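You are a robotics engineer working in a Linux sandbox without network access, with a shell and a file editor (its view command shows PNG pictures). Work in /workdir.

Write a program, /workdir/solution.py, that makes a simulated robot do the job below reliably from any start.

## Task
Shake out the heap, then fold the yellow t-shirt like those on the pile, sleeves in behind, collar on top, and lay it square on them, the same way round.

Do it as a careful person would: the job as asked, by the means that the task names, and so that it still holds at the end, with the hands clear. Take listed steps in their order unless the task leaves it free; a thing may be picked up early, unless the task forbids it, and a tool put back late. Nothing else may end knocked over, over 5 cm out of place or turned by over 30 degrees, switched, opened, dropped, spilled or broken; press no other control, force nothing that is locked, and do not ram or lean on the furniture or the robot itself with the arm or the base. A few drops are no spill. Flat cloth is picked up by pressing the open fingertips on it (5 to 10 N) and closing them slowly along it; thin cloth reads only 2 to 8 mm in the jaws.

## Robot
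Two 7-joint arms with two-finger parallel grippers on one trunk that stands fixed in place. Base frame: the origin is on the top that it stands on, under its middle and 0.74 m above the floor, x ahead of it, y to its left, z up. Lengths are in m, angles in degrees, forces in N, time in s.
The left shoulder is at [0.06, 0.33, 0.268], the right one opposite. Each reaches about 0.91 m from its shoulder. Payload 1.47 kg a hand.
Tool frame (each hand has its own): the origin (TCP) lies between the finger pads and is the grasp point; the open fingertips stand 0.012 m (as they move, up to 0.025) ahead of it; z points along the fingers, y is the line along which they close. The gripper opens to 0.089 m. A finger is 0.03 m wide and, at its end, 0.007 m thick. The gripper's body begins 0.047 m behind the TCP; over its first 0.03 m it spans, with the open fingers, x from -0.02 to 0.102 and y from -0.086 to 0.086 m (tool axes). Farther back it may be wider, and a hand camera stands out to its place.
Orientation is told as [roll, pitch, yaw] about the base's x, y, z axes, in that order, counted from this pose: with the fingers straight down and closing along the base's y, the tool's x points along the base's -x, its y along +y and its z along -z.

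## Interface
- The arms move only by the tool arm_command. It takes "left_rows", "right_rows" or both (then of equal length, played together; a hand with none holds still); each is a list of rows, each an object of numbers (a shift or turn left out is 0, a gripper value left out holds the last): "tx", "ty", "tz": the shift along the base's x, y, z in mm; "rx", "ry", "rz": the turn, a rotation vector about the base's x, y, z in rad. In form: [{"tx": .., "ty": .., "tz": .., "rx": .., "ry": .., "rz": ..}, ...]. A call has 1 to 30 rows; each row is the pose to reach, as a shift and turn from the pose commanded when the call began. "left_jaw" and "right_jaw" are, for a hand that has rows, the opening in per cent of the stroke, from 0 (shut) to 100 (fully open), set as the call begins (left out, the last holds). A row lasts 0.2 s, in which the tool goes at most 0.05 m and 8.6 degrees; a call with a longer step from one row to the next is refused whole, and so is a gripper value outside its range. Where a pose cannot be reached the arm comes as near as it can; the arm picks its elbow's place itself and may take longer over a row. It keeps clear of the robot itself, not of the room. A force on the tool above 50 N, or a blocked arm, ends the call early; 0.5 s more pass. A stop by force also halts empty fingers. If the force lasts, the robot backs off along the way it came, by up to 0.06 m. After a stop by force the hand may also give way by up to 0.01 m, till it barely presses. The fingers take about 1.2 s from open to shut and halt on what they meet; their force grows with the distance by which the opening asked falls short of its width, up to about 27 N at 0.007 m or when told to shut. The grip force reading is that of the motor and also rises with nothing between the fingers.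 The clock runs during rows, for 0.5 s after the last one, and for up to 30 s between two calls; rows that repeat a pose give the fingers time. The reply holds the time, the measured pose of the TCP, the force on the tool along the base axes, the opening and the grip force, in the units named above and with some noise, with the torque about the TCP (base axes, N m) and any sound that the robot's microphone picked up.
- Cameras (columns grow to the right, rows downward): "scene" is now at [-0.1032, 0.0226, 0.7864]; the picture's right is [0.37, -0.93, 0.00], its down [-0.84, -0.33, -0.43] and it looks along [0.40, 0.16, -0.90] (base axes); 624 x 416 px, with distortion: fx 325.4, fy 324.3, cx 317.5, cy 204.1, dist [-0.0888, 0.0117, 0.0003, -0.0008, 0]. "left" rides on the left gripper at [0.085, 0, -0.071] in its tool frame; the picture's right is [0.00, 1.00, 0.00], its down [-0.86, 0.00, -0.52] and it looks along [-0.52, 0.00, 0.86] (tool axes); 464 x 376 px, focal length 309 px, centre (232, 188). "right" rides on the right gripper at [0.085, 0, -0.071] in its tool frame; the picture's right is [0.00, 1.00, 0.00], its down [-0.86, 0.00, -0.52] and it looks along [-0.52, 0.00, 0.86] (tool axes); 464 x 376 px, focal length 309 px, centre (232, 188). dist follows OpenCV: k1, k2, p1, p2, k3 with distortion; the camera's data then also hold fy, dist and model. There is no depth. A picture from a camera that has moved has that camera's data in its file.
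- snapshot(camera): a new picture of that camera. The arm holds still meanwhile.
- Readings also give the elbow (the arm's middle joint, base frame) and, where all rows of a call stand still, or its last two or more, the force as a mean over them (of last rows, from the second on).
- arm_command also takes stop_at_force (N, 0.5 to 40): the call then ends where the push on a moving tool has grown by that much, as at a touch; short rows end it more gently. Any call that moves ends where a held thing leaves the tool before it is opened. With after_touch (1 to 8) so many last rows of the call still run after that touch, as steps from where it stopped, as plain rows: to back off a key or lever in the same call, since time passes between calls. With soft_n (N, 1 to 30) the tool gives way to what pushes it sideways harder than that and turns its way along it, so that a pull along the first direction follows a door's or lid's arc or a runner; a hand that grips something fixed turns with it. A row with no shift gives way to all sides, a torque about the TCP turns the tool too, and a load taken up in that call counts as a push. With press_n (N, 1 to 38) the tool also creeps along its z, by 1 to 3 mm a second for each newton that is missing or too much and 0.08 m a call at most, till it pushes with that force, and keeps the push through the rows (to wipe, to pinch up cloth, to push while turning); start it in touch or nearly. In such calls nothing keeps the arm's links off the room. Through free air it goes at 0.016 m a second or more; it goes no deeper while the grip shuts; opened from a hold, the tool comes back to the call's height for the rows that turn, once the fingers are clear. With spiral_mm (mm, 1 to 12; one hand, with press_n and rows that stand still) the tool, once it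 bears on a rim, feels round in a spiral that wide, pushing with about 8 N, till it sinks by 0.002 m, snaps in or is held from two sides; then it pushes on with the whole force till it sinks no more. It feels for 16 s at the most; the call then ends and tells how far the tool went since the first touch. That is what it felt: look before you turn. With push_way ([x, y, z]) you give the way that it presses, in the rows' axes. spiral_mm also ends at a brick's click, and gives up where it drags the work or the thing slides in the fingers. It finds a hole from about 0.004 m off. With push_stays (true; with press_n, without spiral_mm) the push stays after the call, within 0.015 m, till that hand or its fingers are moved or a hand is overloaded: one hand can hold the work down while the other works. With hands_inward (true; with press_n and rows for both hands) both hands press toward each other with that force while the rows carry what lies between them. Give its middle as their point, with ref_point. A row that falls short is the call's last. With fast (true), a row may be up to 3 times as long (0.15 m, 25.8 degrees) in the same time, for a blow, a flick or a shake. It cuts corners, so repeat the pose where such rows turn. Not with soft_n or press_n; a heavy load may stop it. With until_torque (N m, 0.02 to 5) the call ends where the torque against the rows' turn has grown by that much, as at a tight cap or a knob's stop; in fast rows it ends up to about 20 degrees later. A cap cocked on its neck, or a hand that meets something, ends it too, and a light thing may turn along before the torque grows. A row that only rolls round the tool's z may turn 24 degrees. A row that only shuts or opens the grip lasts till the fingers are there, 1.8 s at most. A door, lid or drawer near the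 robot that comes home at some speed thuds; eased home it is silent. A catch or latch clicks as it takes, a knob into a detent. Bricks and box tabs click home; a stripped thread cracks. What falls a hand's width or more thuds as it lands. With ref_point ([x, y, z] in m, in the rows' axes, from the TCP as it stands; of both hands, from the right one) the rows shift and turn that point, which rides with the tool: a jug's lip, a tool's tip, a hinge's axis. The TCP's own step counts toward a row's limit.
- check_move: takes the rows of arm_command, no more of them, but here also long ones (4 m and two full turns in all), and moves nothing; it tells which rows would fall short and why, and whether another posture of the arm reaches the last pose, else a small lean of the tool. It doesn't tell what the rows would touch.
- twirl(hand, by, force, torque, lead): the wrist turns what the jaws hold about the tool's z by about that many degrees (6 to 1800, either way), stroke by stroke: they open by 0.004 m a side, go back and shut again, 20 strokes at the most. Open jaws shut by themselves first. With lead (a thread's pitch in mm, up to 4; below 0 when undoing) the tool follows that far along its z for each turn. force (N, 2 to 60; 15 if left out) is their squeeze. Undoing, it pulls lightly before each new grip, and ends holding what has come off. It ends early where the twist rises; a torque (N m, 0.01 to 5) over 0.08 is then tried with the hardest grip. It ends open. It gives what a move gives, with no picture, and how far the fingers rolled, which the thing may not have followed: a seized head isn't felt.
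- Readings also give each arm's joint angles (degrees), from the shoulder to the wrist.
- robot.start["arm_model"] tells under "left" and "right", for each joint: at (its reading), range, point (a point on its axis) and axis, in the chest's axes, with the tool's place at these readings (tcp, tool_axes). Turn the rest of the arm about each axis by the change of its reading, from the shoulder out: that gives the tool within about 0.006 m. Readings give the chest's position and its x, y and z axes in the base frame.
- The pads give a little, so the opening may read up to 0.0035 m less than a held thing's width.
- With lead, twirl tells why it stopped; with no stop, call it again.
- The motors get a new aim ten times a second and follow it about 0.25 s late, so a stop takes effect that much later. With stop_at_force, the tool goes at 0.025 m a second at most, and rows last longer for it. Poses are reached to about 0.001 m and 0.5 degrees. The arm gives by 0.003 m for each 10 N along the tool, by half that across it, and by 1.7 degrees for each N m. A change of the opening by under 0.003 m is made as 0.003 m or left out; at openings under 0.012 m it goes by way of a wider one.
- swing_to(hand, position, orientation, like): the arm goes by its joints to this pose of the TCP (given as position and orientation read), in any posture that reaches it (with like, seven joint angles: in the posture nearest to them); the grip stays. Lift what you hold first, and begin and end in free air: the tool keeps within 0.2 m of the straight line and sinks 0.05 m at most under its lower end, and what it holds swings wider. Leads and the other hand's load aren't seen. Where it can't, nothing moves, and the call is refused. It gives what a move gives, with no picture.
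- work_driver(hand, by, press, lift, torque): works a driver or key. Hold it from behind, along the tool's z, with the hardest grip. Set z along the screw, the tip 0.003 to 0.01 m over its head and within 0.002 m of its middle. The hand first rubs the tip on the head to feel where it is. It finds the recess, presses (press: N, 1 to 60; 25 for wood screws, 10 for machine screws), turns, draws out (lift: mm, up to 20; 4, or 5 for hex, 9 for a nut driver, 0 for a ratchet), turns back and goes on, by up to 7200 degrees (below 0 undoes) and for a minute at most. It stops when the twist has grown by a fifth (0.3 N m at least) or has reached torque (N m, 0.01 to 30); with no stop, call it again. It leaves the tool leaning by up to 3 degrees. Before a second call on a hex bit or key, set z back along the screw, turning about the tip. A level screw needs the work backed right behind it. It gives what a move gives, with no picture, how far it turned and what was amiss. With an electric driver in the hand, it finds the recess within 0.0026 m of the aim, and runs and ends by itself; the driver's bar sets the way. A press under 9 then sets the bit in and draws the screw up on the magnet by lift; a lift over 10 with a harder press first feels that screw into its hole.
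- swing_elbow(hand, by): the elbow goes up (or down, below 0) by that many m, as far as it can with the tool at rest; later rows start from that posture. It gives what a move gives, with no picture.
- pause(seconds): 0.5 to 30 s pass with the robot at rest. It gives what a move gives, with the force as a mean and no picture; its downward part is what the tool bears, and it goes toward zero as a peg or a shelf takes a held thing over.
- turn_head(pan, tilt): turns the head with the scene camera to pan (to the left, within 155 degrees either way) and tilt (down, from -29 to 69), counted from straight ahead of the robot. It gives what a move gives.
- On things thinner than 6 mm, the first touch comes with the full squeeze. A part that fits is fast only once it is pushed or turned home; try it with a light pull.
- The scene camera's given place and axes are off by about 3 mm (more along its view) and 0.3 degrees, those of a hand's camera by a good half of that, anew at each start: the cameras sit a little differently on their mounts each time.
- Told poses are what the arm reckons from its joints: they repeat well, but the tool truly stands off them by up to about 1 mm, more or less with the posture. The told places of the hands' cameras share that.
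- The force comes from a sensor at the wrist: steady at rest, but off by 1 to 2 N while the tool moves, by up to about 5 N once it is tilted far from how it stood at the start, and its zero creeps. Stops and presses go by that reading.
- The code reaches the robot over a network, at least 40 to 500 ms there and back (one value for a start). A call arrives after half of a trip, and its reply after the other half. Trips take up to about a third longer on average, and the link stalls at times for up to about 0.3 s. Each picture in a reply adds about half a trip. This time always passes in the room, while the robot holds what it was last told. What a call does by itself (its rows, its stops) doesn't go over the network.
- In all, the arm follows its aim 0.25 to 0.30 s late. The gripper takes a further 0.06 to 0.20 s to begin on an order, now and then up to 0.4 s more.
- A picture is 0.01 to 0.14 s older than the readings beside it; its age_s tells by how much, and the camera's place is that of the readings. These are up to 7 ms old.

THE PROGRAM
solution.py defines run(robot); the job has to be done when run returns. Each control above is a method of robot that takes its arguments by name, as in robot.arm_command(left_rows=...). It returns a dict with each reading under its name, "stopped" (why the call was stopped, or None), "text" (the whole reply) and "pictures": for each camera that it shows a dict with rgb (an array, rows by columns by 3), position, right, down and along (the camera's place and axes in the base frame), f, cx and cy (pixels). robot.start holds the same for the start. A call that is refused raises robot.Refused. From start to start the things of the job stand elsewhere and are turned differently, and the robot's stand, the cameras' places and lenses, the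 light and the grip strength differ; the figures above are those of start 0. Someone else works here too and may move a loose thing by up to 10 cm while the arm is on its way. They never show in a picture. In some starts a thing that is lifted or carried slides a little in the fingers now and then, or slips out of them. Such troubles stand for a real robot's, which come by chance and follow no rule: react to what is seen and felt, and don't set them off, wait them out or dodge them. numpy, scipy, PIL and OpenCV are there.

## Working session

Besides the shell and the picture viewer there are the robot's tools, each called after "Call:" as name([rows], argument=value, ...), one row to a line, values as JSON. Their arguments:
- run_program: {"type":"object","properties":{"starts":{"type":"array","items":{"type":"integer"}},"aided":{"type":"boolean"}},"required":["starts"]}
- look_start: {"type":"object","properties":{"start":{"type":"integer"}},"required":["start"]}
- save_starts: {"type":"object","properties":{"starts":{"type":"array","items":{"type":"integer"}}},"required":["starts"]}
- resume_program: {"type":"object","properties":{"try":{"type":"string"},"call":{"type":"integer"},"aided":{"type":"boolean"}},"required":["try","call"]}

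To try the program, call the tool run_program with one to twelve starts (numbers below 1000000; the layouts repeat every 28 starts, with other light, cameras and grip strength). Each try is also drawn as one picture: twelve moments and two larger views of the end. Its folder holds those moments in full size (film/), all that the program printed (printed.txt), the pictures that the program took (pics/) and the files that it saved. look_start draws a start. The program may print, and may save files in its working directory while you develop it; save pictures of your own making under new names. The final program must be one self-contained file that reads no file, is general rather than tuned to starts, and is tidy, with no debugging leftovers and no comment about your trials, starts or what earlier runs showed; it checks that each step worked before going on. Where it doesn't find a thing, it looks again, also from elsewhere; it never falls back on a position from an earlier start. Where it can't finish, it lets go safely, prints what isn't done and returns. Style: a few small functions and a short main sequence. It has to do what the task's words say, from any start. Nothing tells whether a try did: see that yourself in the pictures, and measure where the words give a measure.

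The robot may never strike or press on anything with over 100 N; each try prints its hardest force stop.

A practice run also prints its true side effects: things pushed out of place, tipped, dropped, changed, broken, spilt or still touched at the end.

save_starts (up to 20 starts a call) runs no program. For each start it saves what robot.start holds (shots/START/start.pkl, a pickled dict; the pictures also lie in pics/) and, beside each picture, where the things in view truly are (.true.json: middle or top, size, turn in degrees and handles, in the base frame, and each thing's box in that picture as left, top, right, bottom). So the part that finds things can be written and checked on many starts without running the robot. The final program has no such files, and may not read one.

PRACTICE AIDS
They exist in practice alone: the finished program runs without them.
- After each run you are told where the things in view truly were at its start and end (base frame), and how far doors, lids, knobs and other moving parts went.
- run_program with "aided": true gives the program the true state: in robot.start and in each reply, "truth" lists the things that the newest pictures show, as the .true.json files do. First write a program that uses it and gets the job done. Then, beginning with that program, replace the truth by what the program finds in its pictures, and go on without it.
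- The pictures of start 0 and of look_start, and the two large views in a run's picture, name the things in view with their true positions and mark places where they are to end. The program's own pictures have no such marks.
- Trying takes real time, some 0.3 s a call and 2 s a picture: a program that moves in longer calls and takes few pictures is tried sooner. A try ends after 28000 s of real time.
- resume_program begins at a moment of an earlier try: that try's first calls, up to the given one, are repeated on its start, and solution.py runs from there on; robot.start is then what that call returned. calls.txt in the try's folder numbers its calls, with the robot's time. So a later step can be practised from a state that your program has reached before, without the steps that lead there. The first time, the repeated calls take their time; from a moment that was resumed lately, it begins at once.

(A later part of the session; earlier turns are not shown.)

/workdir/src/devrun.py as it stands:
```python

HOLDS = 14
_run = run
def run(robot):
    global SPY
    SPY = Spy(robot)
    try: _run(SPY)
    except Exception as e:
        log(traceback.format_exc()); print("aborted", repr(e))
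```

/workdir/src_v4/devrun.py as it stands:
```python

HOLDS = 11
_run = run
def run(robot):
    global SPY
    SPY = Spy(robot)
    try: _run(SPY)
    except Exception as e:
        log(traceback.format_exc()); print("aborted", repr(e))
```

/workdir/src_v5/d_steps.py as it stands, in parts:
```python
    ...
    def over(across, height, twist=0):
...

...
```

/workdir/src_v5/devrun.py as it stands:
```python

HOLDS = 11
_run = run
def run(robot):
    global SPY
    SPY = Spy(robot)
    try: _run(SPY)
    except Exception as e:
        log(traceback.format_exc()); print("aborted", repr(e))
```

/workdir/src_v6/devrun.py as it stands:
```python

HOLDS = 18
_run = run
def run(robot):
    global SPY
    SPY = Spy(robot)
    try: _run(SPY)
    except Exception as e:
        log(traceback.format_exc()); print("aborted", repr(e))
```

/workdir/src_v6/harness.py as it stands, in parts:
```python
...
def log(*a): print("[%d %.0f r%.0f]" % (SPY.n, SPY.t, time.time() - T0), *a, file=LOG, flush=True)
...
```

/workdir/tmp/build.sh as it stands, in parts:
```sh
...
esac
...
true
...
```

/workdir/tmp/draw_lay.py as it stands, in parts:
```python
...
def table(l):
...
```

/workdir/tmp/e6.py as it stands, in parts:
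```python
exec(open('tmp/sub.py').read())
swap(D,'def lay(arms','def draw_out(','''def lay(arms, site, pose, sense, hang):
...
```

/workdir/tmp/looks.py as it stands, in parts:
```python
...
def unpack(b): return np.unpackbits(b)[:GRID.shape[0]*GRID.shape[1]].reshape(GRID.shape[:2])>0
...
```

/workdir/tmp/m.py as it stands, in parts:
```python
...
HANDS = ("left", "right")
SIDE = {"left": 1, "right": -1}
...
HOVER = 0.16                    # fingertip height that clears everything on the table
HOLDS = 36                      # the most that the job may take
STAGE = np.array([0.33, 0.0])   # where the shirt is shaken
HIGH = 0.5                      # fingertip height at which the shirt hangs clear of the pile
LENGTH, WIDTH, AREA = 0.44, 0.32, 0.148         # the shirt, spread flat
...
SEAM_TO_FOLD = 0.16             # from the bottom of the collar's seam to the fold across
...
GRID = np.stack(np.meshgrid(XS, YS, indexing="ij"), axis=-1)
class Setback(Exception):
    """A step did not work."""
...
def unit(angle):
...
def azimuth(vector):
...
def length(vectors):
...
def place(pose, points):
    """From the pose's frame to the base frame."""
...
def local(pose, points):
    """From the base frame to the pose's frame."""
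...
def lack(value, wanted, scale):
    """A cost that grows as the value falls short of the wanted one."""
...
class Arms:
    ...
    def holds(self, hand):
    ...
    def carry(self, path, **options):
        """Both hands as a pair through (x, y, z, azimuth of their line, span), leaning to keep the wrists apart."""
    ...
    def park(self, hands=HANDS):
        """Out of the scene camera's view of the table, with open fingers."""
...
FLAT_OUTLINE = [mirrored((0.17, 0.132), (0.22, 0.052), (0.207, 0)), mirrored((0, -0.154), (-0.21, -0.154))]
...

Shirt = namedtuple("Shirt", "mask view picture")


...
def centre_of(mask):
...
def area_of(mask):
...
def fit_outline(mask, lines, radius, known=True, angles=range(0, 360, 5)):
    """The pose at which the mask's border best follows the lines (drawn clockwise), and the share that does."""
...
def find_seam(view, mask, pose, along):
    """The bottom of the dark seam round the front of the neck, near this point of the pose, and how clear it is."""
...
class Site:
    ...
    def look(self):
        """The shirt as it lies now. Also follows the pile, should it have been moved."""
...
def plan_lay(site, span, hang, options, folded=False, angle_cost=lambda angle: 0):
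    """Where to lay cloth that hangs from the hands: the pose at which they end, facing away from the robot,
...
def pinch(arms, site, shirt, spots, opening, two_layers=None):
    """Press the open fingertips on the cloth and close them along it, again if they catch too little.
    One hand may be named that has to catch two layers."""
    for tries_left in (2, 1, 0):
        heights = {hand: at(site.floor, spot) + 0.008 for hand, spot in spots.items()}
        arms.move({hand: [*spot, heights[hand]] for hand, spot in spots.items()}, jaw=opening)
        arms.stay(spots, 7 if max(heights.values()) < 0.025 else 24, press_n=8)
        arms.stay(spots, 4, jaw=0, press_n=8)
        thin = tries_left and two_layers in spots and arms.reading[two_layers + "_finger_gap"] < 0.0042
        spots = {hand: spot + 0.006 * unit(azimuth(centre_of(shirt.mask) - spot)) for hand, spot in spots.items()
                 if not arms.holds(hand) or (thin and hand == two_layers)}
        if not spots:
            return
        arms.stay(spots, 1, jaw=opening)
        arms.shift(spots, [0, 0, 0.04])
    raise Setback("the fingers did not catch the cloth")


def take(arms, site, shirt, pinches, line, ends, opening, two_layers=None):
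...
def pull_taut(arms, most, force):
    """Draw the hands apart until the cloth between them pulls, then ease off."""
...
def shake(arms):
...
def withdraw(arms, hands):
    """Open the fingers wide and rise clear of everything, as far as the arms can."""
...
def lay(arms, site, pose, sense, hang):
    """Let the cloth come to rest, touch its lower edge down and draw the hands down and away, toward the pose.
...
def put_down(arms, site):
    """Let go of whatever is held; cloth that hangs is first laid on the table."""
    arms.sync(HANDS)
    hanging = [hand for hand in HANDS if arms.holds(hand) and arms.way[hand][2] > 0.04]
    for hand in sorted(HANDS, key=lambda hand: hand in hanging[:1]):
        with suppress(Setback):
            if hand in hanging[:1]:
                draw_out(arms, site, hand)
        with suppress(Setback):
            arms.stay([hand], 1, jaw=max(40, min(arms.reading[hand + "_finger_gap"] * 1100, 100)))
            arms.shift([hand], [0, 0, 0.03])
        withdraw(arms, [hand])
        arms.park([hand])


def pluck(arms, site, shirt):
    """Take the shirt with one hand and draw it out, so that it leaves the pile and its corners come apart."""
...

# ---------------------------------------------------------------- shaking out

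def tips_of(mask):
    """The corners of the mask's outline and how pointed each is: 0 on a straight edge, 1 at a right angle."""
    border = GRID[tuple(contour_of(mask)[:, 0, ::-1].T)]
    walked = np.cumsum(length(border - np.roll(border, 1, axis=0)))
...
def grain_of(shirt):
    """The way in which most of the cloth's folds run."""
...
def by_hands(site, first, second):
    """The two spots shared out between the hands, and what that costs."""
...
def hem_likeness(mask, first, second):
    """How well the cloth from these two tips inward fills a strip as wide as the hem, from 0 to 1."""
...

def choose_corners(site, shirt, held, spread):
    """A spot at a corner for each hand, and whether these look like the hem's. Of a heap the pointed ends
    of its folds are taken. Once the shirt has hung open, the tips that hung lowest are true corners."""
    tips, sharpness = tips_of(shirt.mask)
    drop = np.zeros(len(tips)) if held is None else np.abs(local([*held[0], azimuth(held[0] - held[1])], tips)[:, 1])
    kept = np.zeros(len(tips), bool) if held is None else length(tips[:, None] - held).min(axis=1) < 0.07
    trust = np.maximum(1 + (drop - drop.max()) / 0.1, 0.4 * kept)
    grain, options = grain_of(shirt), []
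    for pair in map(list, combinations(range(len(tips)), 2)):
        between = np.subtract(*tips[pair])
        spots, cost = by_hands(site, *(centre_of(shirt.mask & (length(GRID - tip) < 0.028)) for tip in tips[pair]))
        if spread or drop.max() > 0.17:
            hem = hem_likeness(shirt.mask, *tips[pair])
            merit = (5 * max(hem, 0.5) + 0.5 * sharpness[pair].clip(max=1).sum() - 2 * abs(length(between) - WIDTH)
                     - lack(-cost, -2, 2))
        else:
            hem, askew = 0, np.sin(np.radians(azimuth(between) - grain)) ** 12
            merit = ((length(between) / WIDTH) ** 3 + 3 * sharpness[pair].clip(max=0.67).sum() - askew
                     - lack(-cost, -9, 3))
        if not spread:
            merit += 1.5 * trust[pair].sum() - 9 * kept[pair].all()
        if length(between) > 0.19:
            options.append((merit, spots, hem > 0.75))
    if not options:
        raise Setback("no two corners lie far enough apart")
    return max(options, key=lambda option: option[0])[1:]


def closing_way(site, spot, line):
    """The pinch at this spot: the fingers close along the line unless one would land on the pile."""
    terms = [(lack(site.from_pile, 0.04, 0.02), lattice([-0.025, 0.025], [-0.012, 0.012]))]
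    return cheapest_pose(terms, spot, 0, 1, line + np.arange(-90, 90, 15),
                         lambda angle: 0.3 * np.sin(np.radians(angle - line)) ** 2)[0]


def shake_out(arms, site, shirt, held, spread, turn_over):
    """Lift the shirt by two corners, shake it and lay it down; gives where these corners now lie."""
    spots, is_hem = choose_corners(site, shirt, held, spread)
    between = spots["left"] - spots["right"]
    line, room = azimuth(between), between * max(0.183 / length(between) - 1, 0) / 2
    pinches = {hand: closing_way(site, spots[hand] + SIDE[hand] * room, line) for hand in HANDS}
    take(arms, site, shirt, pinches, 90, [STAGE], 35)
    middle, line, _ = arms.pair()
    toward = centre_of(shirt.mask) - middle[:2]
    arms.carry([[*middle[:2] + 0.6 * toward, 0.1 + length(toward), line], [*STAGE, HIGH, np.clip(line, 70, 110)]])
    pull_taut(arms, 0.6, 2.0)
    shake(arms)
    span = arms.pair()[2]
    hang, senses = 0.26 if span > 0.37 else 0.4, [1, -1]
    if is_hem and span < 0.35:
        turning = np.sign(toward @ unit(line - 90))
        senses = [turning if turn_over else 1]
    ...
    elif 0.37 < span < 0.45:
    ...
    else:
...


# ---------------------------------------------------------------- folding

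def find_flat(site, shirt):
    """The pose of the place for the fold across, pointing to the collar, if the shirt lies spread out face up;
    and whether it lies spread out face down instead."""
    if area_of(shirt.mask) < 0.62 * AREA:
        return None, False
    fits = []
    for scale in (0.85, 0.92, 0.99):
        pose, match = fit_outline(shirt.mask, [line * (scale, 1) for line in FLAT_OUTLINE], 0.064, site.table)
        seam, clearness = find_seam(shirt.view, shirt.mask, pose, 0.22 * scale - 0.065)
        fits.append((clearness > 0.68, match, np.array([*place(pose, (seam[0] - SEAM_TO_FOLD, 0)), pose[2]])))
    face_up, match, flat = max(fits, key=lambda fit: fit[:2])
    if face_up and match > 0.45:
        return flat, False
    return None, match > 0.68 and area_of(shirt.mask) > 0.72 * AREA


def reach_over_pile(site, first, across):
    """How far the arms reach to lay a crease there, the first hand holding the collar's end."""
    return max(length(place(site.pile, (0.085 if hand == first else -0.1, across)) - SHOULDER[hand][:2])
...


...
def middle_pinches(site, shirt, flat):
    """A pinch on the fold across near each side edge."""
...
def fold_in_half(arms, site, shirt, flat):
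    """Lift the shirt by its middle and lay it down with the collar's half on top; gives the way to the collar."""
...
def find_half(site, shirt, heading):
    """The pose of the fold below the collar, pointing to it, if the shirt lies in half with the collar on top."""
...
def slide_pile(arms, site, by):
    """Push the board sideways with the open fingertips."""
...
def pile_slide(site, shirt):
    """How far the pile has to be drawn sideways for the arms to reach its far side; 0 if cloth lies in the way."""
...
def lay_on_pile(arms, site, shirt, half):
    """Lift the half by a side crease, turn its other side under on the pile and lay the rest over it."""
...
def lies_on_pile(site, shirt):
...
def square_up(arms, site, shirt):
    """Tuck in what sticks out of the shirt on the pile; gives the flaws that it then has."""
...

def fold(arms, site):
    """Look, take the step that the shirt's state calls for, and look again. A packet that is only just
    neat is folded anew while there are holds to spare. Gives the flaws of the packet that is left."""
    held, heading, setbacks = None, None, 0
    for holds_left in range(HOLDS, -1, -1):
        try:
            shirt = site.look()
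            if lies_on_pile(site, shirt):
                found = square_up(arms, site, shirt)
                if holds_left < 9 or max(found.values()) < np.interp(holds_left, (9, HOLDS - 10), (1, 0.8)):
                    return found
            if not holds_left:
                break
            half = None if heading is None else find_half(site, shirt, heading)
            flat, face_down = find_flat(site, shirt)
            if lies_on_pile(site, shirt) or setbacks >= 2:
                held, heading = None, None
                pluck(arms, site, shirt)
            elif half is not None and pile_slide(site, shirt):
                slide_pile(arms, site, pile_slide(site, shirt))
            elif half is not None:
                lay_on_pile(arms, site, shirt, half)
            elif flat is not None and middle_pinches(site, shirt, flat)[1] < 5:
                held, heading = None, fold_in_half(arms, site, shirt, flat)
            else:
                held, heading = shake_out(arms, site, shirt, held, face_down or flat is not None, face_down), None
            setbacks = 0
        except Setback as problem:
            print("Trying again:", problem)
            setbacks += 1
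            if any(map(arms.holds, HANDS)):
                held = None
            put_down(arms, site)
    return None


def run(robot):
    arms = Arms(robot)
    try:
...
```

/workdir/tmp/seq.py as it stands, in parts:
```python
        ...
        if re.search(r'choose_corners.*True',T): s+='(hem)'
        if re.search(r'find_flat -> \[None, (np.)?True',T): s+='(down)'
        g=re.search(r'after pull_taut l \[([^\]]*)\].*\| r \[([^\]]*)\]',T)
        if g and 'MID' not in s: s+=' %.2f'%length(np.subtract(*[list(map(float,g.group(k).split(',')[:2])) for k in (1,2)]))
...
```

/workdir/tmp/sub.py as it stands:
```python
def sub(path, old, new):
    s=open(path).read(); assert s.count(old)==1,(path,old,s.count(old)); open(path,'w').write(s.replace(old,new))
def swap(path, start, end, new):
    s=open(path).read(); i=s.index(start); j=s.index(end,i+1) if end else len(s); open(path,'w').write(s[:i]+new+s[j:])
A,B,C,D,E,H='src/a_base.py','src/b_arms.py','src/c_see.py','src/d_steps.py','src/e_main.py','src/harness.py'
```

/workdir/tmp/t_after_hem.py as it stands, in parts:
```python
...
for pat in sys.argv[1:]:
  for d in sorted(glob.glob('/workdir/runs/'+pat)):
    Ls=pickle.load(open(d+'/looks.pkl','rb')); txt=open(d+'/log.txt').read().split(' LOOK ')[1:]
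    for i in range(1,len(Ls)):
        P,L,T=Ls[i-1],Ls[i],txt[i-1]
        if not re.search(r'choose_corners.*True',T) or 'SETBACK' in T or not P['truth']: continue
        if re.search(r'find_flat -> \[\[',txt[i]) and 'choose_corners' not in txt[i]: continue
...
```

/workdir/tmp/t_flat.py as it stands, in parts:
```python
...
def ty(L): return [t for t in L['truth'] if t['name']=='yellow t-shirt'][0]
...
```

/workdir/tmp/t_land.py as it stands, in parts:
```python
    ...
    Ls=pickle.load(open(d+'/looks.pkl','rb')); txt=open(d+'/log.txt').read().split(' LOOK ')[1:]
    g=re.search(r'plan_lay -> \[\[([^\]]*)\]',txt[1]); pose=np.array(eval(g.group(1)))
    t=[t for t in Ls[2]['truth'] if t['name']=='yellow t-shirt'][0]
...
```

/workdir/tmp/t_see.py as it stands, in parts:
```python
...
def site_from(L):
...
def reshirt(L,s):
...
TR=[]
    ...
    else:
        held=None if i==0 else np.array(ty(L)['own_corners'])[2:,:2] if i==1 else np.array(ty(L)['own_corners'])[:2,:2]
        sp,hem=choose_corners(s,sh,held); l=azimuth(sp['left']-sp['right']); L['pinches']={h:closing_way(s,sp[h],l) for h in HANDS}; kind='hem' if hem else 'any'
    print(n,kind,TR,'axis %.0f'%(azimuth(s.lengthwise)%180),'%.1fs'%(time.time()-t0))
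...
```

View /workdir/tmp/a.png

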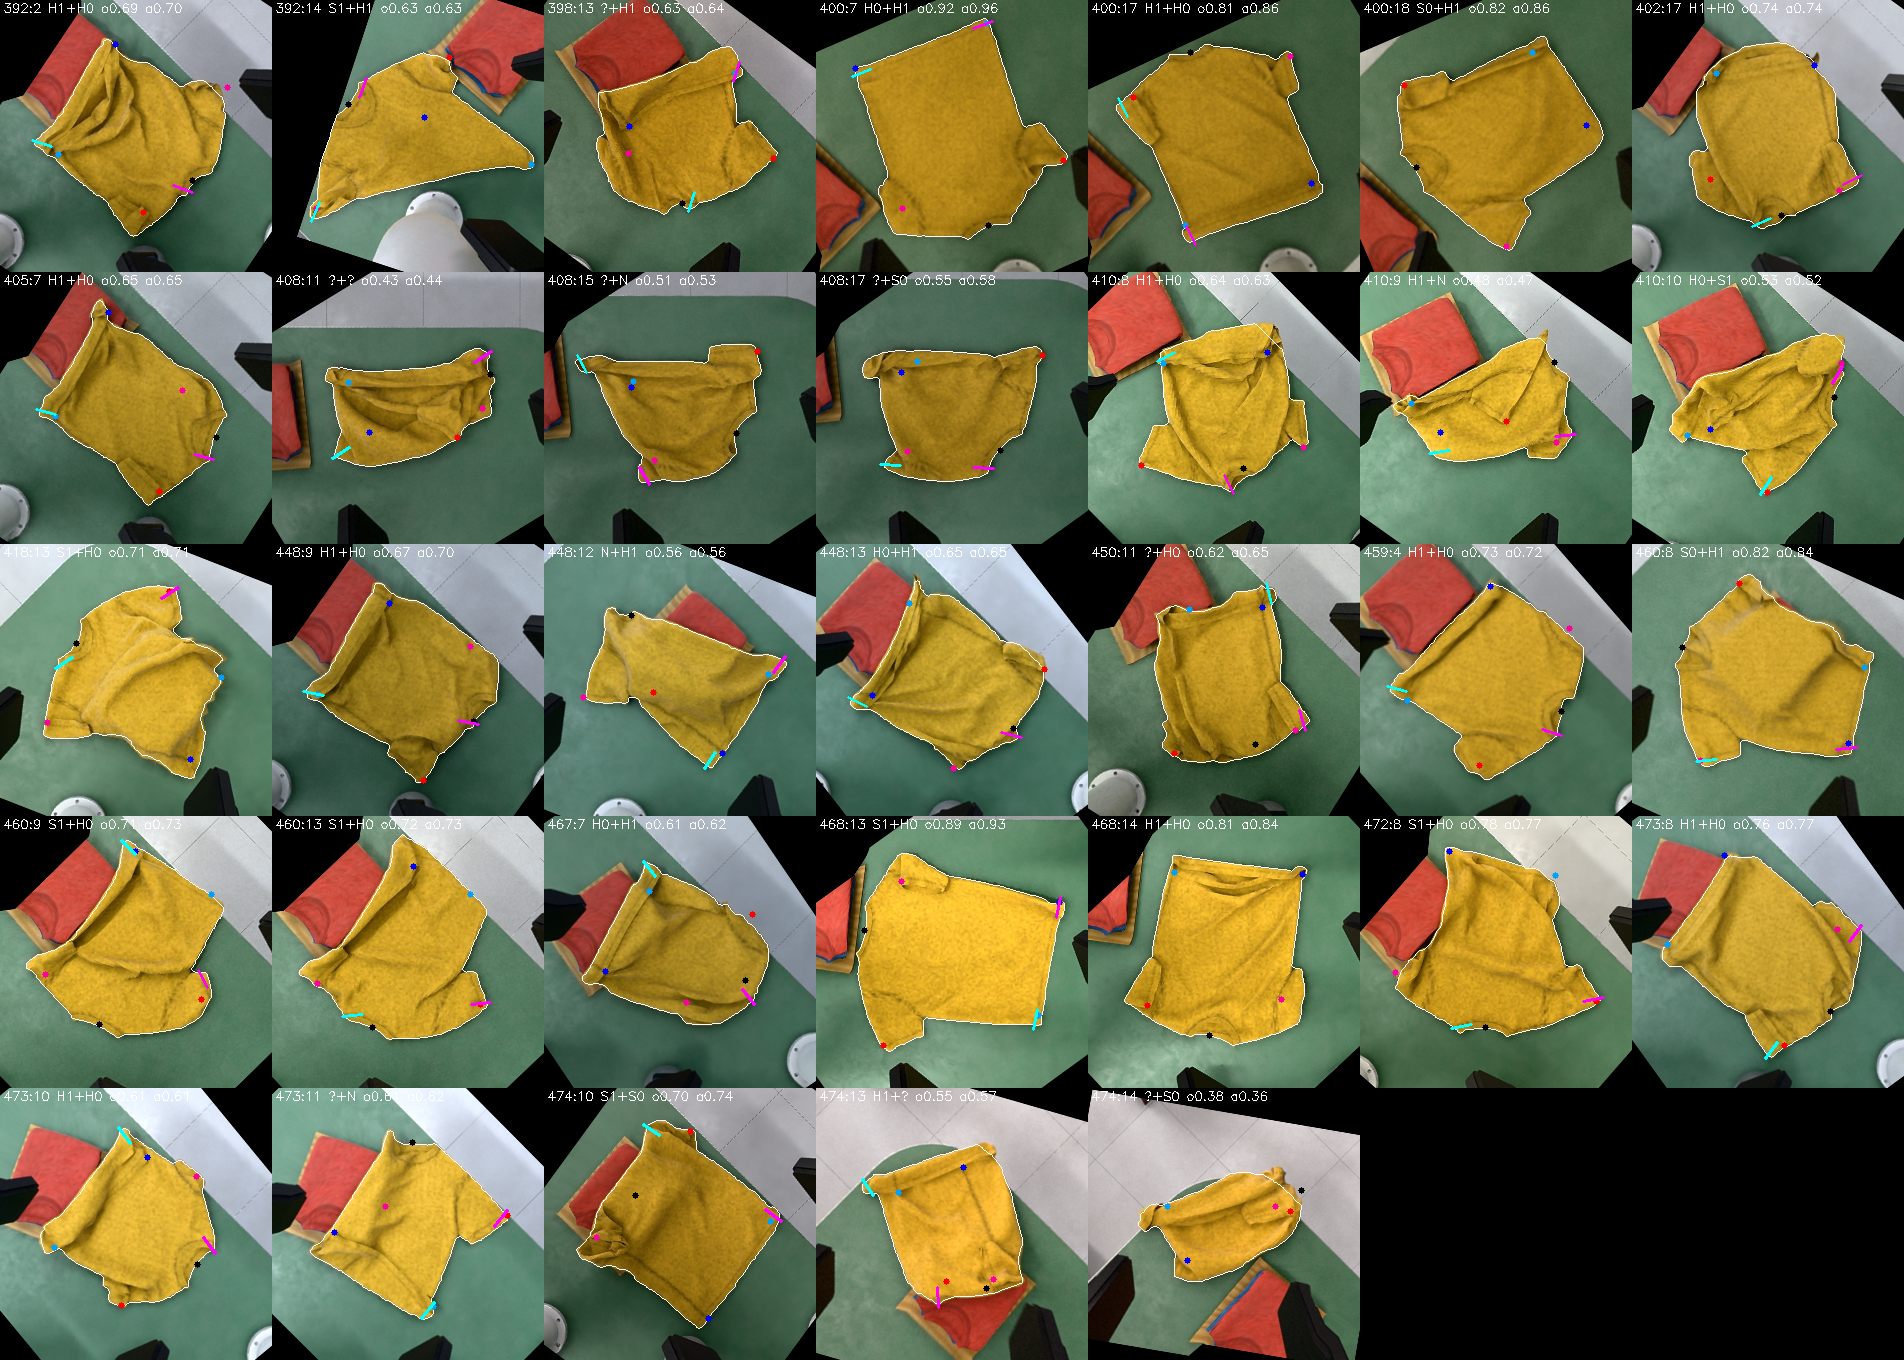

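```bash
cd /workdir; cp -r src src_v7; cat > tmp/e.py <<'E'
exec(open('tmp/sub.py').read())
sub(C,'''Shirt = namedtuple("Shirt", "mask view picture")
''','''HEM_CORNERS = [(-0.19, 0.15), (-0.19, -0.15)]

Shirt = namedtuple("Shirt", "mask view picture")
''')
sub(D,'''# ---------------------------------------------------------------- shaking out
''','''# ---------------------------------------------------------------- shaking out

Laid = namedtuple("Laid", "corners hem_holds")   # where the held corners lie; how often in a row they were the hem's

''')
swap(D,'def choose_corners(','def closing_way(','''def choose_corners(site, shirt, held, hem):
    """A spot at a corner for each hand, and whether these look like the hem's. Of a heap the pointed ends
    of its folds are taken. Once the shirt has hung open from the held corners, the tips that hung lowest
    are true corners. Where the hem is thought to be, the tips near it come first."""
    tips, sharpness = tips_of(shirt.mask)
    drop, kept = np.zeros(len(tips)), np.zeros(len(tips), bool)
    if held is not None:
        drop = np.abs(local([*held[0], azimuth(held[0] - held[1])], tips)[:, 1])
        kept = length(tips[:, None] - held).min(axis=1) < 0.07
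    trust = np.maximum(1 + (drop - drop.max()) / 0.1, 0.4 * kept)
    if hem is not None:
        trust, kept = np.clip(1.5 - length(tips[:, None] - hem).min(axis=1) / 0.1, 0, 1), np.zeros_like(kept)
    grain, options = grain_of(shirt), []
    for pair in map(list, combinations(range(len(tips)), 2)):
        between = np.subtract(*tips[pair])
        spots, cost = by_hands(site, *(centre_of(shirt.mask & (length(GRID - tip) < 0.028)) for tip in tips[pair]))
        if hem is not None or drop.max() > 0.17:
            likeness = max(hem_likeness(shirt.mask, *tips[pair]), 0.8 * (hem is not None and trust[pair].min() > 0.6))
            merit = (5 * max(likeness, 0.5) + 0.5 * sharpness[pair].clip(max=1).sum()
                     - 2 * abs(length(between) - WIDTH) - lack(-cost, -2, 2))
        else:
            likeness, askew = 0, np.sin(np.radians(azimuth(between) - grain)) ** 12
            merit = ((length(between) / WIDTH) ** 3 + 3 * sharpness[pair].clip(max=0.67).sum() - askew
                     - lack(-cost, -9, 3))
        if length(between) > 0.19:
            options.append((merit + 1.5 * trust[pair].sum() - 9 * kept[pair].all(), spots, likeness > 0.75))
    if not options:
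        raise Setback("no two corners lie far enough apart")
    return max(options, key=lambda option: option[0])[1:]


''')
swap(D,'def shake_out(','# ---------------------------------------------------------------- folding','''def lift_and_shake(arms, site, shirt, spots):
    """Lift the shirt by these spots and shake it. Gives the sense of laying that would turn it over."""
    between = spots["left"] - spots["right"]
    line, room = azimuth(between), between * max(0.183 / length(between) - 1, 0) / 2
    pinches = {hand: closing_way(site, spots[hand] + SIDE[hand] * room, line) for hand in HANDS}
    take(arms, site, shirt, pinches, 90, [STAGE], 35)
    middle, line, _ = arms.pair()
    toward = centre_of(shirt.mask) - middle[:2]
    arms.carry([[*middle[:2], middle[2] + 0.04, line], [*middle[:2] + 0.6 * toward, 0.1 + length(toward), line],
                [*STAGE, HIGH, np.clip(line, 70, 110)]])
    pull_taut(arms, 0.6, 2.0)
    shake(arms)
    return np.sign(toward @ unit(line - 90))


def shake_out(arms, site, shirt, laid, flat, face):
    """Shake the shirt by two corners and lay it down so that the next hold is in reach. Held by the hem it is
    laid front up; where its face is not clear, it is turned over every second time."""
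    hem = laid.corners if 0 < laid.hem_holds < 4 else None
    if flat is not None and (face or not laid.hem_holds):
        hem = place(flat, HEM_CORNERS)
    spots, is_hem = choose_corners(site, shirt, laid.corners, hem)
    turning = lift_and_shake(arms, site, shirt, spots)
    span = arms.pair()[2]
    hang, senses, is_hem = 0.26 if span > 0.37 else 0.4, [1, -1], is_hem and span < 0.32
    if is_hem:
        turn_over = face == "back" if face else laid.hem_holds == 2
        senses = [(turning if turn_over else -turning) if face or laid.hem_holds else 1]
        next_spots = np.array([(0.165 - 0.025 * senses[0] * turning, 0.125)])
    elif 0.37 < span < 0.45:
        next_spots = np.array([(hang - 0.025, 0.11), (hang - 0.025, 0.19)])
    else:
        next_spots = np.array([(hang - 0.04, 0.06), (0, span / 2)])
    options = [(sense, [next_spots * (-sense, side) for side in SIDE.values()]) for sense in senses]
    pose, sense = plan_lay(site, span, hang, options)
    lay(arms, site, pose, sense, hang)
    return Laid(place(pose, [(0, span / 2), (0, -span / 2)]), (laid.hem_holds + 1) * is_hem)


''')
swap(D,'def find_flat(','def reach_over_pile(','''def find_flat(site, shirt):
    """If the shirt lies about spread out: the pose of the place for the fold across, pointing to the collar,
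    and the face that is up, "front" or "back", if that is clear."""
    if area_of(shirt.mask) < 0.62 * AREA:
        return None, None
    fits = []
    for scale in (0.85, 0.92, 0.99):
        pose, match = fit_outline(shirt.mask, [line * (scale, 1) for line in FLAT_OUTLINE], 0.064, site.table)
        seam, clearness = find_seam(shirt.view, shirt.mask, pose, 0.22 * scale - 0.065)
        if match > 0.45 and clearness > 0.68:
            fits.append((1 + match, np.array([*place(pose, (seam[0] - SEAM_TO_FOLD, 0)), pose[2]]), "front"))
        elif match > 0.45:
            is_back = match > 0.68 and clearness < 0.48 and area_of(shirt.mask) > 0.72 * AREA
            fits.append((match, pose, "back" if is_back else None))
    return max(fits, key=lambda fit: fit[0], default=(0, None, None))[1:]


''')
swap(E,'def fold(','def run(','''def fold(arms, site):
    """Look, take the step that the shirt's state calls for, and look again. A packet that is only just
    neat is folded anew while there are holds to spare. Gives the flaws of the packet that is left."""
    laid, heading, setbacks = Laid(None, 0), None, 0
    for holds_left in range(HOLDS, -1, -1):
        try:
            shirt = site.look()
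            if lies_on_pile(site, shirt):
                found = square_up(arms, site, shirt)
                if holds_left < 9 or max(found.values()) < np.interp(holds_left, (9, HOLDS - 10), (1, 0.85)):
                    return found
            if not holds_left:
                break
            half = None if heading is None else find_half(site, shirt, heading)
            flat, face = find_flat(site, shirt)
            if lies_on_pile(site, shirt) or setbacks >= 2:
                laid, heading = Laid(None, 0), None
                pluck(arms, site, shirt)
            elif half is not None and pile_slide(site, shirt):
                slide_pile(arms, site, pile_slide(site, shirt))
            elif half is not None:
                lay_on_pile(arms, site, shirt, half)
            elif face == "front" and middle_pinches(site, shirt, flat)[1] < 5:
                laid, heading = Laid(None, 0), fold_in_half(arms, site, shirt, flat)
            else:
                laid, heading = shake_out(arms, site, shirt, laid, flat, face), None
            setbacks = 0
        except Setback as problem:
            print("Trying again:", problem)
            setbacks += 1
            if put_down(arms, site):
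                laid = Laid(None, 0)
    return None


''')
sub(D,'''    """Let go of whatever is held; cloth that hangs is first laid on the table."""''','''    """Let go of whatever is held. Cloth that hangs is first laid on the table; tells whether there was any."""''')
sub(D,'''        withdraw(arms, [hand])
        arms.park([hand])
''','''        withdraw(arms, [hand])
        arms.park([hand])
    return bool(hanging)
''')
sub(D,'''        thin = tries_left and two_layers in spots and arms.reading[two_layers + "_finger_gap"] < 0.0042
        spots = {hand: spot + 0.006 * unit(azimuth(centre_of(shirt.mask) - spot)) for hand, spot in spots.items()
                 if not arms.holds(hand) or (thin and hand == two_layers)}
''','''        least = {hand: (0.0042 if hand == two_layers else 0.0017) * bool(tries_left) for hand in spots}
        spots = {hand: spot + 0.006 * unit(azimuth(centre_of(shirt.mask) - spot)) for hand, spot in spots.items()
                 if not arms.holds(hand) or arms.reading[hand + "_finger_gap"] < least[hand]}
''')
E
python3 tmp/e.py; bash tmp/build.sh final
cat > tmp/t_pairs.py <<'E'
import sys,re; sys.path.insert(0,'/workdir/tmp')
from t_see import *
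from collections import Counter
def label(L,p):
    t=ty(L); C=np.array([*t['own_corners'],t['neck']])[:,:2]; nm=[]
    for h in HANDS:
        dd=length(C-p[h][:2]); nm.append(['H0','H1','S0','S1','N'][dd.argmin()] if dd.min()<0.06 else '?')
    return '+'.join(nm)
old=Counter(); new=Counter()
for pat in sys.argv[1:]:
  for d in sorted(glob.glob('/workdir/runs/'+pat)):
    Ls=pickle.load(open(d+'/looks.pkl','rb')); txt=open(d+'/log.txt').read().split(' LOOK ')[1:]
    for i in range(1,len(Ls)):
        L,T,PT=Ls[i],txt[i],txt[i-1]
        if 'choose_corners' not in T or not L['pinches'] or not L['truth'] or area_of(unpack(L['shirt']))<0.55*AREA: continue
        laid=Laid(None,0)
        g=re.search(r'after pull_taut l \[([^\]]*)\].*\| r \[([^\]]*)\]',PT); p=re.search(r'plan_lay -> \[\[([^\]]*)\]',PT)
        if g and p and 'choose_corners' in PT and 'SETBACK' not in PT:
            span=length(np.subtract(*[list(map(float,g.group(k).split(',')[:2])) for k in (1,2)]))
            laid=Laid(place(np.array(eval(p.group(1))),[(0,span/2),(0,-span/2)]),int(bool(re.search(r'choose_corners.*True',PT)) and span<0.32))
        s=site_from(L); sh=reshirt(L,s); flat,face=find_flat(s,sh)
        hem = laid.corners if 0 < laid.hem_holds < 4 else None
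        if flat is not None and (face or not laid.hem_holds): hem = place(flat, HEM_CORNERS)
        try: sp,ish=choose_corners(s,sh,laid.corners,hem)
        except Setback: continue
        a,b=label(L,L['pinches']),label(L,sp); k=lambda x:''.join(sorted(y[0] for y in x.split('+')))
        first=i==1
        old[first,k(a)]+=1; new[first,k(b)]+=1
        if a!=b or (first and not ish): print(d[-12:],i,'a%.2f'%(area_of(sh.mask)/AREA),a,'->',b,ish,face,flat is not None,laid.hem_holds,flush=True)
print(sorted(old.items())); print(sorted(new.items()))
E
(python3 tmp/t_pairs.py '036_start*' '037_start*' > tmp/p1.txt 2>&1 &) ; python3 tmp/t_pairs.py '039_start*' '035_start*'; sleep 20; cat tmp/p1.txt
```

```text
1079 solution.py
039_start448 8 a0.70 H1+H0 -> S0+? True None True 0
039_start448 9 a0.70 H1+N -> H1+H0 True None True 1
039_start448 13 a0.65 H0+N -> H0+S1 True None True 1
039_start452 9 a0.85 S0+N -> H1+S0 True front True 0
039_start455 11 a0.62 ?+S0 -> S0+H1 True None True 0
039_start459 2 a0.65 S0+S1 -> H1+H0 True None True 0
039_start459 4 a0.72 H1+N -> H1+H0 True None True 1
039_start459 7 a0.71 S0+? -> H1+S1 True None True 0
039_start460 7 a0.81 S0+H1 -> H0+H1 True front True 0
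039_start460 8 a0.84 S1+H0 -> H0+H1 True None True 0
039_start460 9 a0.73 H0+S0 -> S1+H0 False None True 0
039_start460 11 a0.83 ?+H1 -> H0+H1 True None True 0
039_start460 12 a0.71 S1+H0 -> H0+H1 True None True 0
039_start467 7 a0.62 H1+N -> H1+S1 False None False 1
039_start468 6 a0.64 S0+H1 -> H1+H0 True None True 0
039_start472 7 a0.85 S1+H0 -> H1+H0 True None True 0
039_start472 8 a0.77 N+S0 -> H0+N False None True 0
039_start473 8 a0.77 S0+S1 -> ?+S1 False None True 1
039_start473 11 a0.62 H1+S0 -> H0+N True None True 1
039_start473 12 a0.76 ?+S1 -> H1+? True None True 0
039_start474 9 a0.62 S1+S0 -> H0+? True None True 0
039_start474 10 a0.74 ?+H1 -> H0+H1 True back True 1
[((False, '?H'), 2), ((False, '?N'), 1), ((False, '?S'), 6), ((False, 'HH'), 9), ((False, 'HN'), 6), ((False, 'HS'), 14), ((False, 'NS'), 6), ((False, 'SS'), 3), ((True, 'HH'), 22)]
[((False, '?H'), 2), ((False, '?N'), 1), ((False, '?S'), 5), ((False, 'HH'), 18), ((False, 'HN'), 4), ((False, 'HS'), 13), ((False, 'NS'), 4), ((True, 'HH'), 22)]
036_start392 2 a0.70 H1+N -> H1+? False None True 1
036_start392 3 a0.64 H1+H0 -> H0+? True None True 0
036_start392 4 a0.64 H1+H0 -> H0+N False None True 0
036_start392 14 a0.63 S1+N -> S0+H1 False front True 0
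036_start392 15 a0.63 S1+N -> ?+H1 False front True 0
036_start398 9 a0.65 H1+S0 -> H1+H0 True None True 0
036_start398 13 a0.64 N+H1 -> ?+H1 True None True 1
036_start400 17 a0.86 S0+H1 -> H1+H0 True back True 1
036_start402 11 a0.69 N+S0 -> S1+H0 True None True 0
036_start402 12 a0.69 N+S0 -> S1+H0 True None True 0
036_start402 17 a0.74 N+S1 -> ?+S1 True None True 1
036_start405 7 a0.65 H1+N -> H1+H0 True None True 1
036_start406 9 a0.71 H1+H0 -> H1+S0 True None True 0
036_start410 6 a0.62 S0+H1 -> H1+H0 True None True 0
036_start411 10 a0.66 H1+H0 -> S0+H1 True None True 0
036_start418 12 a0.63 S1+H0 -> H1+H0 True None True 0
036_start418 13 a0.71 N+S0 -> S1+H0 True None True 0
036_start418 14 a0.79 S0+H1 -> H0+H1 True front True 0
[((False, '??'), 1), ((False, '?H'), 1), ((False, '?N'), 1), ((False, '?S'), 3), ((False, 'HH'), 14), ((False, 'HN'), 4), ((False, 'HS'), 11), ((False, 'NS'), 7), ((True, 'HH'), 23)]
[((False, '??'), 1), ((False, '?H'), 5), ((False, '?N'), 1), ((False, '?S'), 4), ((False, 'HH'), 16), ((False, 'HN'), 2), ((False, 'HS'), 12), ((False, 'NS'), 1), ((True, 'HH'), 23)]
```

```bash
cd /workdir; cat > tmp/t_cache.py <<'E'
import sys,re; sys.path.insert(0,'/workdir/tmp')
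from t_see import *
out=[]
for pat in sys.argv[2:]:
  for d in sorted(glob.glob('/workdir/runs/'+pat)):
    Ls=pickle.load(open(d+'/looks.pkl','rb')); txt=open(d+'/log.txt').read().split(' LOOK ')[1:]
    for i in range(1,len(Ls)):
        L,T,PT=Ls[i],txt[i],txt[i-1]
        if 'choose_corners' not in T or not L['pinches'] or not L['truth'] or area_of(unpack(L['shirt']))<0.62*AREA: continue
        s=site_from(L); sh=reshirt(L,s); TR.clear(); flat,face=find_flat(s,sh)
        if flat is None: continue
        C=np.array(ty(L)['own_corners'])[:2,:2]; hem=place(flat,HEM_CORNERS)
        err=length(C[:,None]-hem).min(axis=1).max()
        print(d[-12:],i,'a%.2f'%(area_of(sh.mask)/AREA),face,max(TR[::2]),'err %.2f'%err,'OK' if err<0.09 else 'WRONG',flush=True)
E
(python3 tmp/t_cache.py a '036_start*' '037_start*' > tmp/p1.txt 2>&1 &) ; python3 tmp/t_cache.py b '039_start*' '035_start*' > tmp/p2.txt; sleep 15; cat tmp/p1.txt tmp/p2.txt | sort -k5 -n
```

```text
036_start410 6 a0.62 None 0.46 err 0.03 OK
036_start410 8 a0.63 None 0.47 err 0.25 WRONG
039_start459 7 a0.71 None 0.47 err 0.16 WRONG
039_start472 8 a0.77 None 0.48 err 0.06 OK
039_start474 9 a0.62 None 0.48 err 0.09 OK
036_start392 14 a0.63 front 0.49 err 0.27 WRONG
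036_start392 15 a0.63 front 0.49 err 0.27 WRONG
036_start395 1 a0.63 None 0.49 err 0.04 OK
036_start411 10 a0.66 None 0.49 err 0.30 WRONG
039_start460 9 a0.73 None 0.49 err 0.07 OK
035_start369 1 a0.64 None 0.5 err 0.03 OK
035_start391 1 a0.64 None 0.5 err 0.03 OK
039_start473 11 a0.62 None 0.5 err 0.33 WRONG
035_start367 1 a0.64 None 0.51 err 0.03 OK
035_start370 1 a0.64 None 0.51 err 0.02 OK
035_start373 1 a0.66 None 0.51 err 0.06 OK
035_start379 1 a0.65 None 0.51 err 0.01 OK
035_start380 1 a0.64 None 0.51 err 0.03 OK
035_start382 1 a0.64 None 0.51 err 0.02 OK
036_start406 1 a0.66 None 0.51 err 0.04 OK
036_start408 1 a0.65 None 0.51 err 0.04 OK
037_start438 1 a0.65 None 0.51 err 0.01 OK
039_start459 9 a0.63 None 0.51 err 0.03 OK
037_start421 1 a0.64 None 0.52 err 0.02 OK
035_start372 1 a0.69 None 0.53 err 0.01 OK
036_start398 12 a0.63 None 0.53 err 0.08 OK
036_start402 11 a0.69 None 0.53 err 0.17 WRONG
036_start402 12 a0.69 None 0.53 err 0.17 WRONG
037_start434 1 a0.66 None 0.53 err 0.02 OK
039_start459 1 a0.65 None 0.53 err 0.01 OK
039_start460 1 a0.64 None 0.53 err 0.02 OK
039_start468 1 a0.64 None 0.53 err 0.03 OK
039_start468 6 a0.64 None 0.53 err 0.05 OK
036_start398 1 a0.65 None 0.54 err 0.02 OK
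036_start401 1 a0.64 None 0.54 err 0.02 OK
037_start423 1 a0.65 None 0.54 err 0.04 OK
037_start426 1 a0.64 None 0.54 err 0.01 OK
036_start392 3 a0.64 None 0.55 err 0.06 OK
036_start392 4 a0.64 None 0.55 err 0.06 OK
036_start410 1 a0.64 None 0.55 err 0.03 OK
036_start418 12 a0.63 None 0.55 err 0.06 OK
036_start418 13 a0.71 None 0.55 err 0.06 OK
039_start455 7 a0.71 front 0.55 err 0.43 WRONG
039_start459 2 a0.65 None 0.55 err 0.02 OK
036_start400 1 a0.70 None 0.56 err 0.31 WRONG
036_start402 17 a0.74 None 0.56 err 0.37 WRONG
036_start406 9 a0.71 None 0.56 err 0.29 WRONG
037_start446 1 a0.66 None 0.56 err 0.03 OK
039_start460 11 a0.83 None 0.56 err 0.07 OK
039_start469 1 a0.63 None 0.56 err 0.02 OK
036_start398 13 a0.64 None 0.57 err 0.30 WRONG
039_start460 12 a0.71 None 0.57 err 0.09 WRONG
036_start401 6 a0.69 None 0.58 err 0.02 OK
039_start460 7 a0.81 front 0.58 err 0.09 OK
039_start448 13 a0.65 None 0.59 err 0.06 OK
039_start459 4 a0.72 None 0.59 err 0.32 WRONG
036_start398 9 a0.65 None 0.6 err 0.08 OK
039_start455 11 a0.62 None 0.6 err 0.15 WRONG
036_start405 7 a0.65 None 0.61 err 0.07 OK
036_start410 7 a0.85 None 0.61 err 0.05 OK
039_start460 8 a0.84 None 0.61 err 0.09 OK
039_start450 11 a0.65 None 0.62 err 0.12 WRONG
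036_start402 7 a0.78 None 0.63 err 0.04 OK
039_start472 7 a0.85 None 0.65 err 0.06 OK
039_start473 12 a0.76 None 0.65 err 0.12 WRONG
036_start392 2 a0.70 None 0.66 err 0.07 OK
039_start452 9 a0.85 front 0.67 err 0.05 OK
039_start473 7 a0.78 front 0.67 err 0.08 OK
039_start448 8 a0.70 None 0.68 err 0.36 WRONG
039_start469 7 a0.87 back 0.68 err 0.05 OK
039_start448 9 a0.70 None 0.71 err 0.07 OK
039_start472 9 a0.84 back 0.71 err 0.03 OK
036_start402 16 a0.81 None 0.72 err 0.04 OK
036_start418 14 a0.79 front 0.72 err 0.09 OK
039_start474 10 a0.74 back 0.72 err 0.04 OK
036_start418 8 a0.74 front 0.75 err 0.07 OK
039_start468 13 a0.93 back 0.76 err 0.04 OK
036_start400 17 a0.86 back 0.77 err 0.03 OK
036_start400 7 a0.96 back 0.77 err 0.02 OK
039_start473 8 a0.77 None 0.79 err 0.04 OK
036_start400 16 a0.78 None 0.81 err 0.02 OK
```

```bash
cd /workdir; cat > tmp/e.py <<'E'
exec(open('tmp/sub.py').read())
sub(D,'''        elif match > 0.45:
            is_back = match > 0.68 and clearness < 0.48 and area_of(shirt.mask) > 0.72 * AREA
            fits.append((match, pose, "back" if is_back else None))
''','''        elif match > 0.45 and area_of(shirt.mask) > 0.73 * AREA:
            fits.append((match, pose, "back" if match > 0.68 and clearness < 0.48 else None))
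''')
E
python3 tmp/e.py; bash tmp/build.sh final; (python3 tmp/t_pairs.py '036_start*' '037_start*' > tmp/p1.txt 2>&1 &) ; python3 tmp/t_pairs.py '039_start*' '035_start*'; sleep 15; cat tmp/p1.txt
```

```text
1078 solution.py
039_start448 9 a0.70 H1+N -> H1+H0 True None False 1
039_start448 13 a0.65 H0+N -> H0+S1 True None False 1
039_start452 9 a0.85 S0+N -> H1+S0 True front True 0
039_start459 4 a0.72 H1+N -> H1+H0 True None False 1
039_start460 7 a0.81 S0+H1 -> H0+H1 True front True 0
039_start460 8 a0.84 S1+H0 -> H0+H1 True None True 0
039_start460 9 a0.73 H0+S0 -> S1+H0 False None True 0
039_start460 11 a0.83 ?+H1 -> H0+H1 True None True 0
039_start467 7 a0.62 H1+N -> H1+S1 False None False 1
039_start472 7 a0.85 S1+H0 -> H1+H0 True None True 0
039_start472 8 a0.77 N+S0 -> H0+N False None True 0
039_start473 8 a0.77 S0+S1 -> ?+S1 False None True 1
039_start473 11 a0.62 H1+S0 -> H0+N True None False 1
039_start473 12 a0.76 ?+S1 -> H1+? True None True 0
039_start474 10 a0.74 ?+H1 -> H0+H1 True back True 1
[((False, '?H'), 2), ((False, '?N'), 1), ((False, '?S'), 6), ((False, 'HH'), 9), ((False, 'HN'), 6), ((False, 'HS'), 14), ((False, 'NS'), 6), ((False, 'SS'), 3), ((True, 'HH'), 22)]
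[((False, '?H'), 1), ((False, '?N'), 1), ((False, '?S'), 6), ((False, 'HH'), 16), ((False, 'HN'), 4), ((False, 'HS'), 13), ((False, 'NS'), 4), ((False, 'SS'), 2), ((True, 'HH'), 22)]
036_start392 2 a0.70 H1+N -> H1+? False None False 1
036_start392 3 a0.64 H1+H0 -> H0+N False None False 0
036_start392 4 a0.64 H1+H0 -> H1+S1 False None False 0
036_start392 14 a0.63 S1+N -> S0+H1 False front True 0
036_start392 15 a0.63 S1+N -> ?+H1 False front True 0
036_start398 13 a0.64 N+H1 -> ?+H1 True None False 1
036_start400 17 a0.86 S0+H1 -> H1+H0 True back True 1
036_start402 11 a0.69 N+S0 -> S0+H0 False None False 0
036_start402 12 a0.69 N+S0 -> S0+H0 False None False 0
036_start402 17 a0.74 N+S1 -> ?+S1 True None True 1
036_start405 7 a0.65 H1+N -> H1+H0 True None False 1
036_start418 14 a0.79 S0+H1 -> H0+H1 True front True 0
[((False, '??'), 1), ((False, '?H'), 1), ((False, '?N'), 1), ((False, '?S'), 3), ((False, 'HH'), 14), ((False, 'HN'), 4), ((False, 'HS'), 11), ((False, 'NS'), 7), ((True, 'HH'), 23)]
[((False, '??'), 1), ((False, '?H'), 4), ((False, '?N'), 1), ((False, '?S'), 4), ((False, 'HH'), 15), ((False, 'HN'), 2), ((False, 'HS'), 13), ((False, 'NS'), 2), ((True, 'HH'), 23)]
```

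```bash
cd /workdir; head -24 runs/039_start459/calls.txt | cut -c1-250; ls runs/039_start459/pics | head -12; cat runs/039_start459/printed.txt | cut -c1-600; awk 'length>120 {print FILENAME": "FNR": "length}' solution.py; cat runs/039_start459/pics/$(ls runs/039_start459/pics | grep json | sed -n 5p) | head -c 900
```

```text
1 3.9 s swing_to
2 7.4 s swing_to
3 8.7 s turn_head
4 8.8 s snapshot
5 10.8 s swing_to
6 10.9 s snapshot
7 12.7 s swing_to
8 13.2 s snapshot
9 17.0 s swing_to
10 17.0 s snapshot
11 20.7 s swing_to
12 22.8 s arm_command
13 26.0 s swing_to
14 26.1 s check_move
15 28.9 s swing_to
16 28.9 s check_move
17 29.0 s snapshot
18 30.5 s arm_command
19 32.5 s arm_command
20 38.8 s arm_command
21 42.2 s arm_command
22 48.1 s arm_command
23 48.9 s arm_command
24 51.7 s arm_command
000_left.json
000_left.png
000_right.json
000_right.png
000_scene.json
000_scene.png
005_scene.json
005_scene.png
007_left.json
007_left.png
009_scene.json
009_scene.png
Trying again: a move of the arms fell short
Trying again: a move of the arms fell short
Trying again: the cloth slipped out of the fingers
{'edges': 0.37, 'size': 0.44, 'cloth sticking out': 0.27, 'corners': 0.55, 'collar': 0.44, 'wrinkles': 0.47}
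Not done: the shirt lies on the pile, but not neatly: forced
{"position": [0.5068, 0.1818, 0.4205], "right": [-0.3132, -0.9497, -0.0035], "down": [-0.9497, 0.3132, 0.0027], "along": [-0.0015, 0.0042, -1.0], "f": 308.6, "cx": 232.0, "cy": 188.0, "age_s": 0.04}
```

```bash
cd /workdir; cat > tmp/e.py <<'E'
exec(open('tmp/sub.py').read())
sub(E,"(1, 0.85))","(1, 0.9))")
sub(A,"HOLDS = 36 ","HOLDS = 30 ")
sub(C,'''
HEM_CORNERS =''','''HEM_CORNERS =''')
sub('src/devrun.py','HOLDS = 14','HOLDS = 22')
sub('tmp/seq.py',r'''r'find_flat -> \[None, (np.)?True',T): s+='(down)' '''.strip(),r'''r'find_flat -> .*back',T): s+='(down)' '''.strip())
E
python3 tmp/e.py; bash tmp/build.sh final; cat tmp/fake.py | head -50; timeout 500 python3 tmp/fake.py 0 2>&1 | tail -8
```

```text
1077 solution.py
import pickle, json, sys, runpy, numpy as np, os
from scipy.spatial.transform import Rotation as Rot
class Fake:
    class Refused(Exception): pass
    def __init__(s,i):
        s.start=pickle.load(open(f'/workdir/shots/{i}/start.pkl','rb')); s.start['truth']=json.load(open(f'/workdir/shots/{i}/pics/000_scene.true.json'))['things']; s.cur=dict(s.start); s.cur['text']=''; s.cur['stopped']=None
    def arm_command(s,**k):
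        c=dict(s.cur)
        for h in('left','right'):
            rows=k.get(h+'_rows')
            if not rows: continue
            assert len(rows)<=30
            A=np.array([[r.get(n,0) for n in('tx','ty','tz','rx','ry','rz')] for r in [{}]+rows]); f=3 if k.get('fast') else 1
            assert np.linalg.norm(np.diff(A[:,:3],axis=0),axis=1).max()<=50*f
            R=Rot.from_rotvec(A[:,3:]); assert np.degrees((R[1:]*R[:-1].inv()).magnitude()).max()<=8.6*f, np.degrees((R[1:]*R[:-1].inv()).magnitude())
            c[h+'_position']=list(np.array(c[h+'_position'])+A[-1,:3]/1000)
            c[h+'_orientation']=list((R[-1]*Rot.from_euler('xyz',c[h+'_orientation'],degrees=True)).as_euler('xyz',degrees=True)); n=len(rows); q=list(c[h+'_joint angles']); sg=1 if h=='left' else -1; p=c[h+'_position']; ph=np.degrees(np.arctan2(p[1]-0.33*sg,p[0]-0.06)); q[6]=sg*((c[h+'_orientation'][2]+180-ph+180)%360-180); c[h+'_joint angles']=q
            if k.get(h+'_jaw') is not None: c[h+'_finger_gap']=max(0.003,k[h+'_jaw']*0.00089)
        c['time_s']+=0.2*n+0.7; s.cur=c; return c
    def swing_to(s,hand,position,orientation,like):
        c=dict(s.cur); c[hand+'_position']=position; c[hand+'_orientation']=orientation; c[hand+'_joint angles']=like; s.cur=c; return c
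    def snapshot(s,camera): return dict(pictures={c:s.start['pictures']['scene'] for c in ('scene','left','right')},truth=s.start['truth'],text='')
    def check_move(s,**k): return dict(text='every row is in reach')
    def swing_elbow(s,**k): return s.cur
    def pause(s,**k): return s.cur
    def turn_head(s,**k): return s.cur
os.chdir('/tmp'); runpy.run_path('/workdir/solution.py')['run'](Fake(int(sys.argv[1])))
Not done: the shirt could not be folded
```

```bash
cd /workdir; bash tmp/build.sh dev
```

```text
1159 solution.py
```

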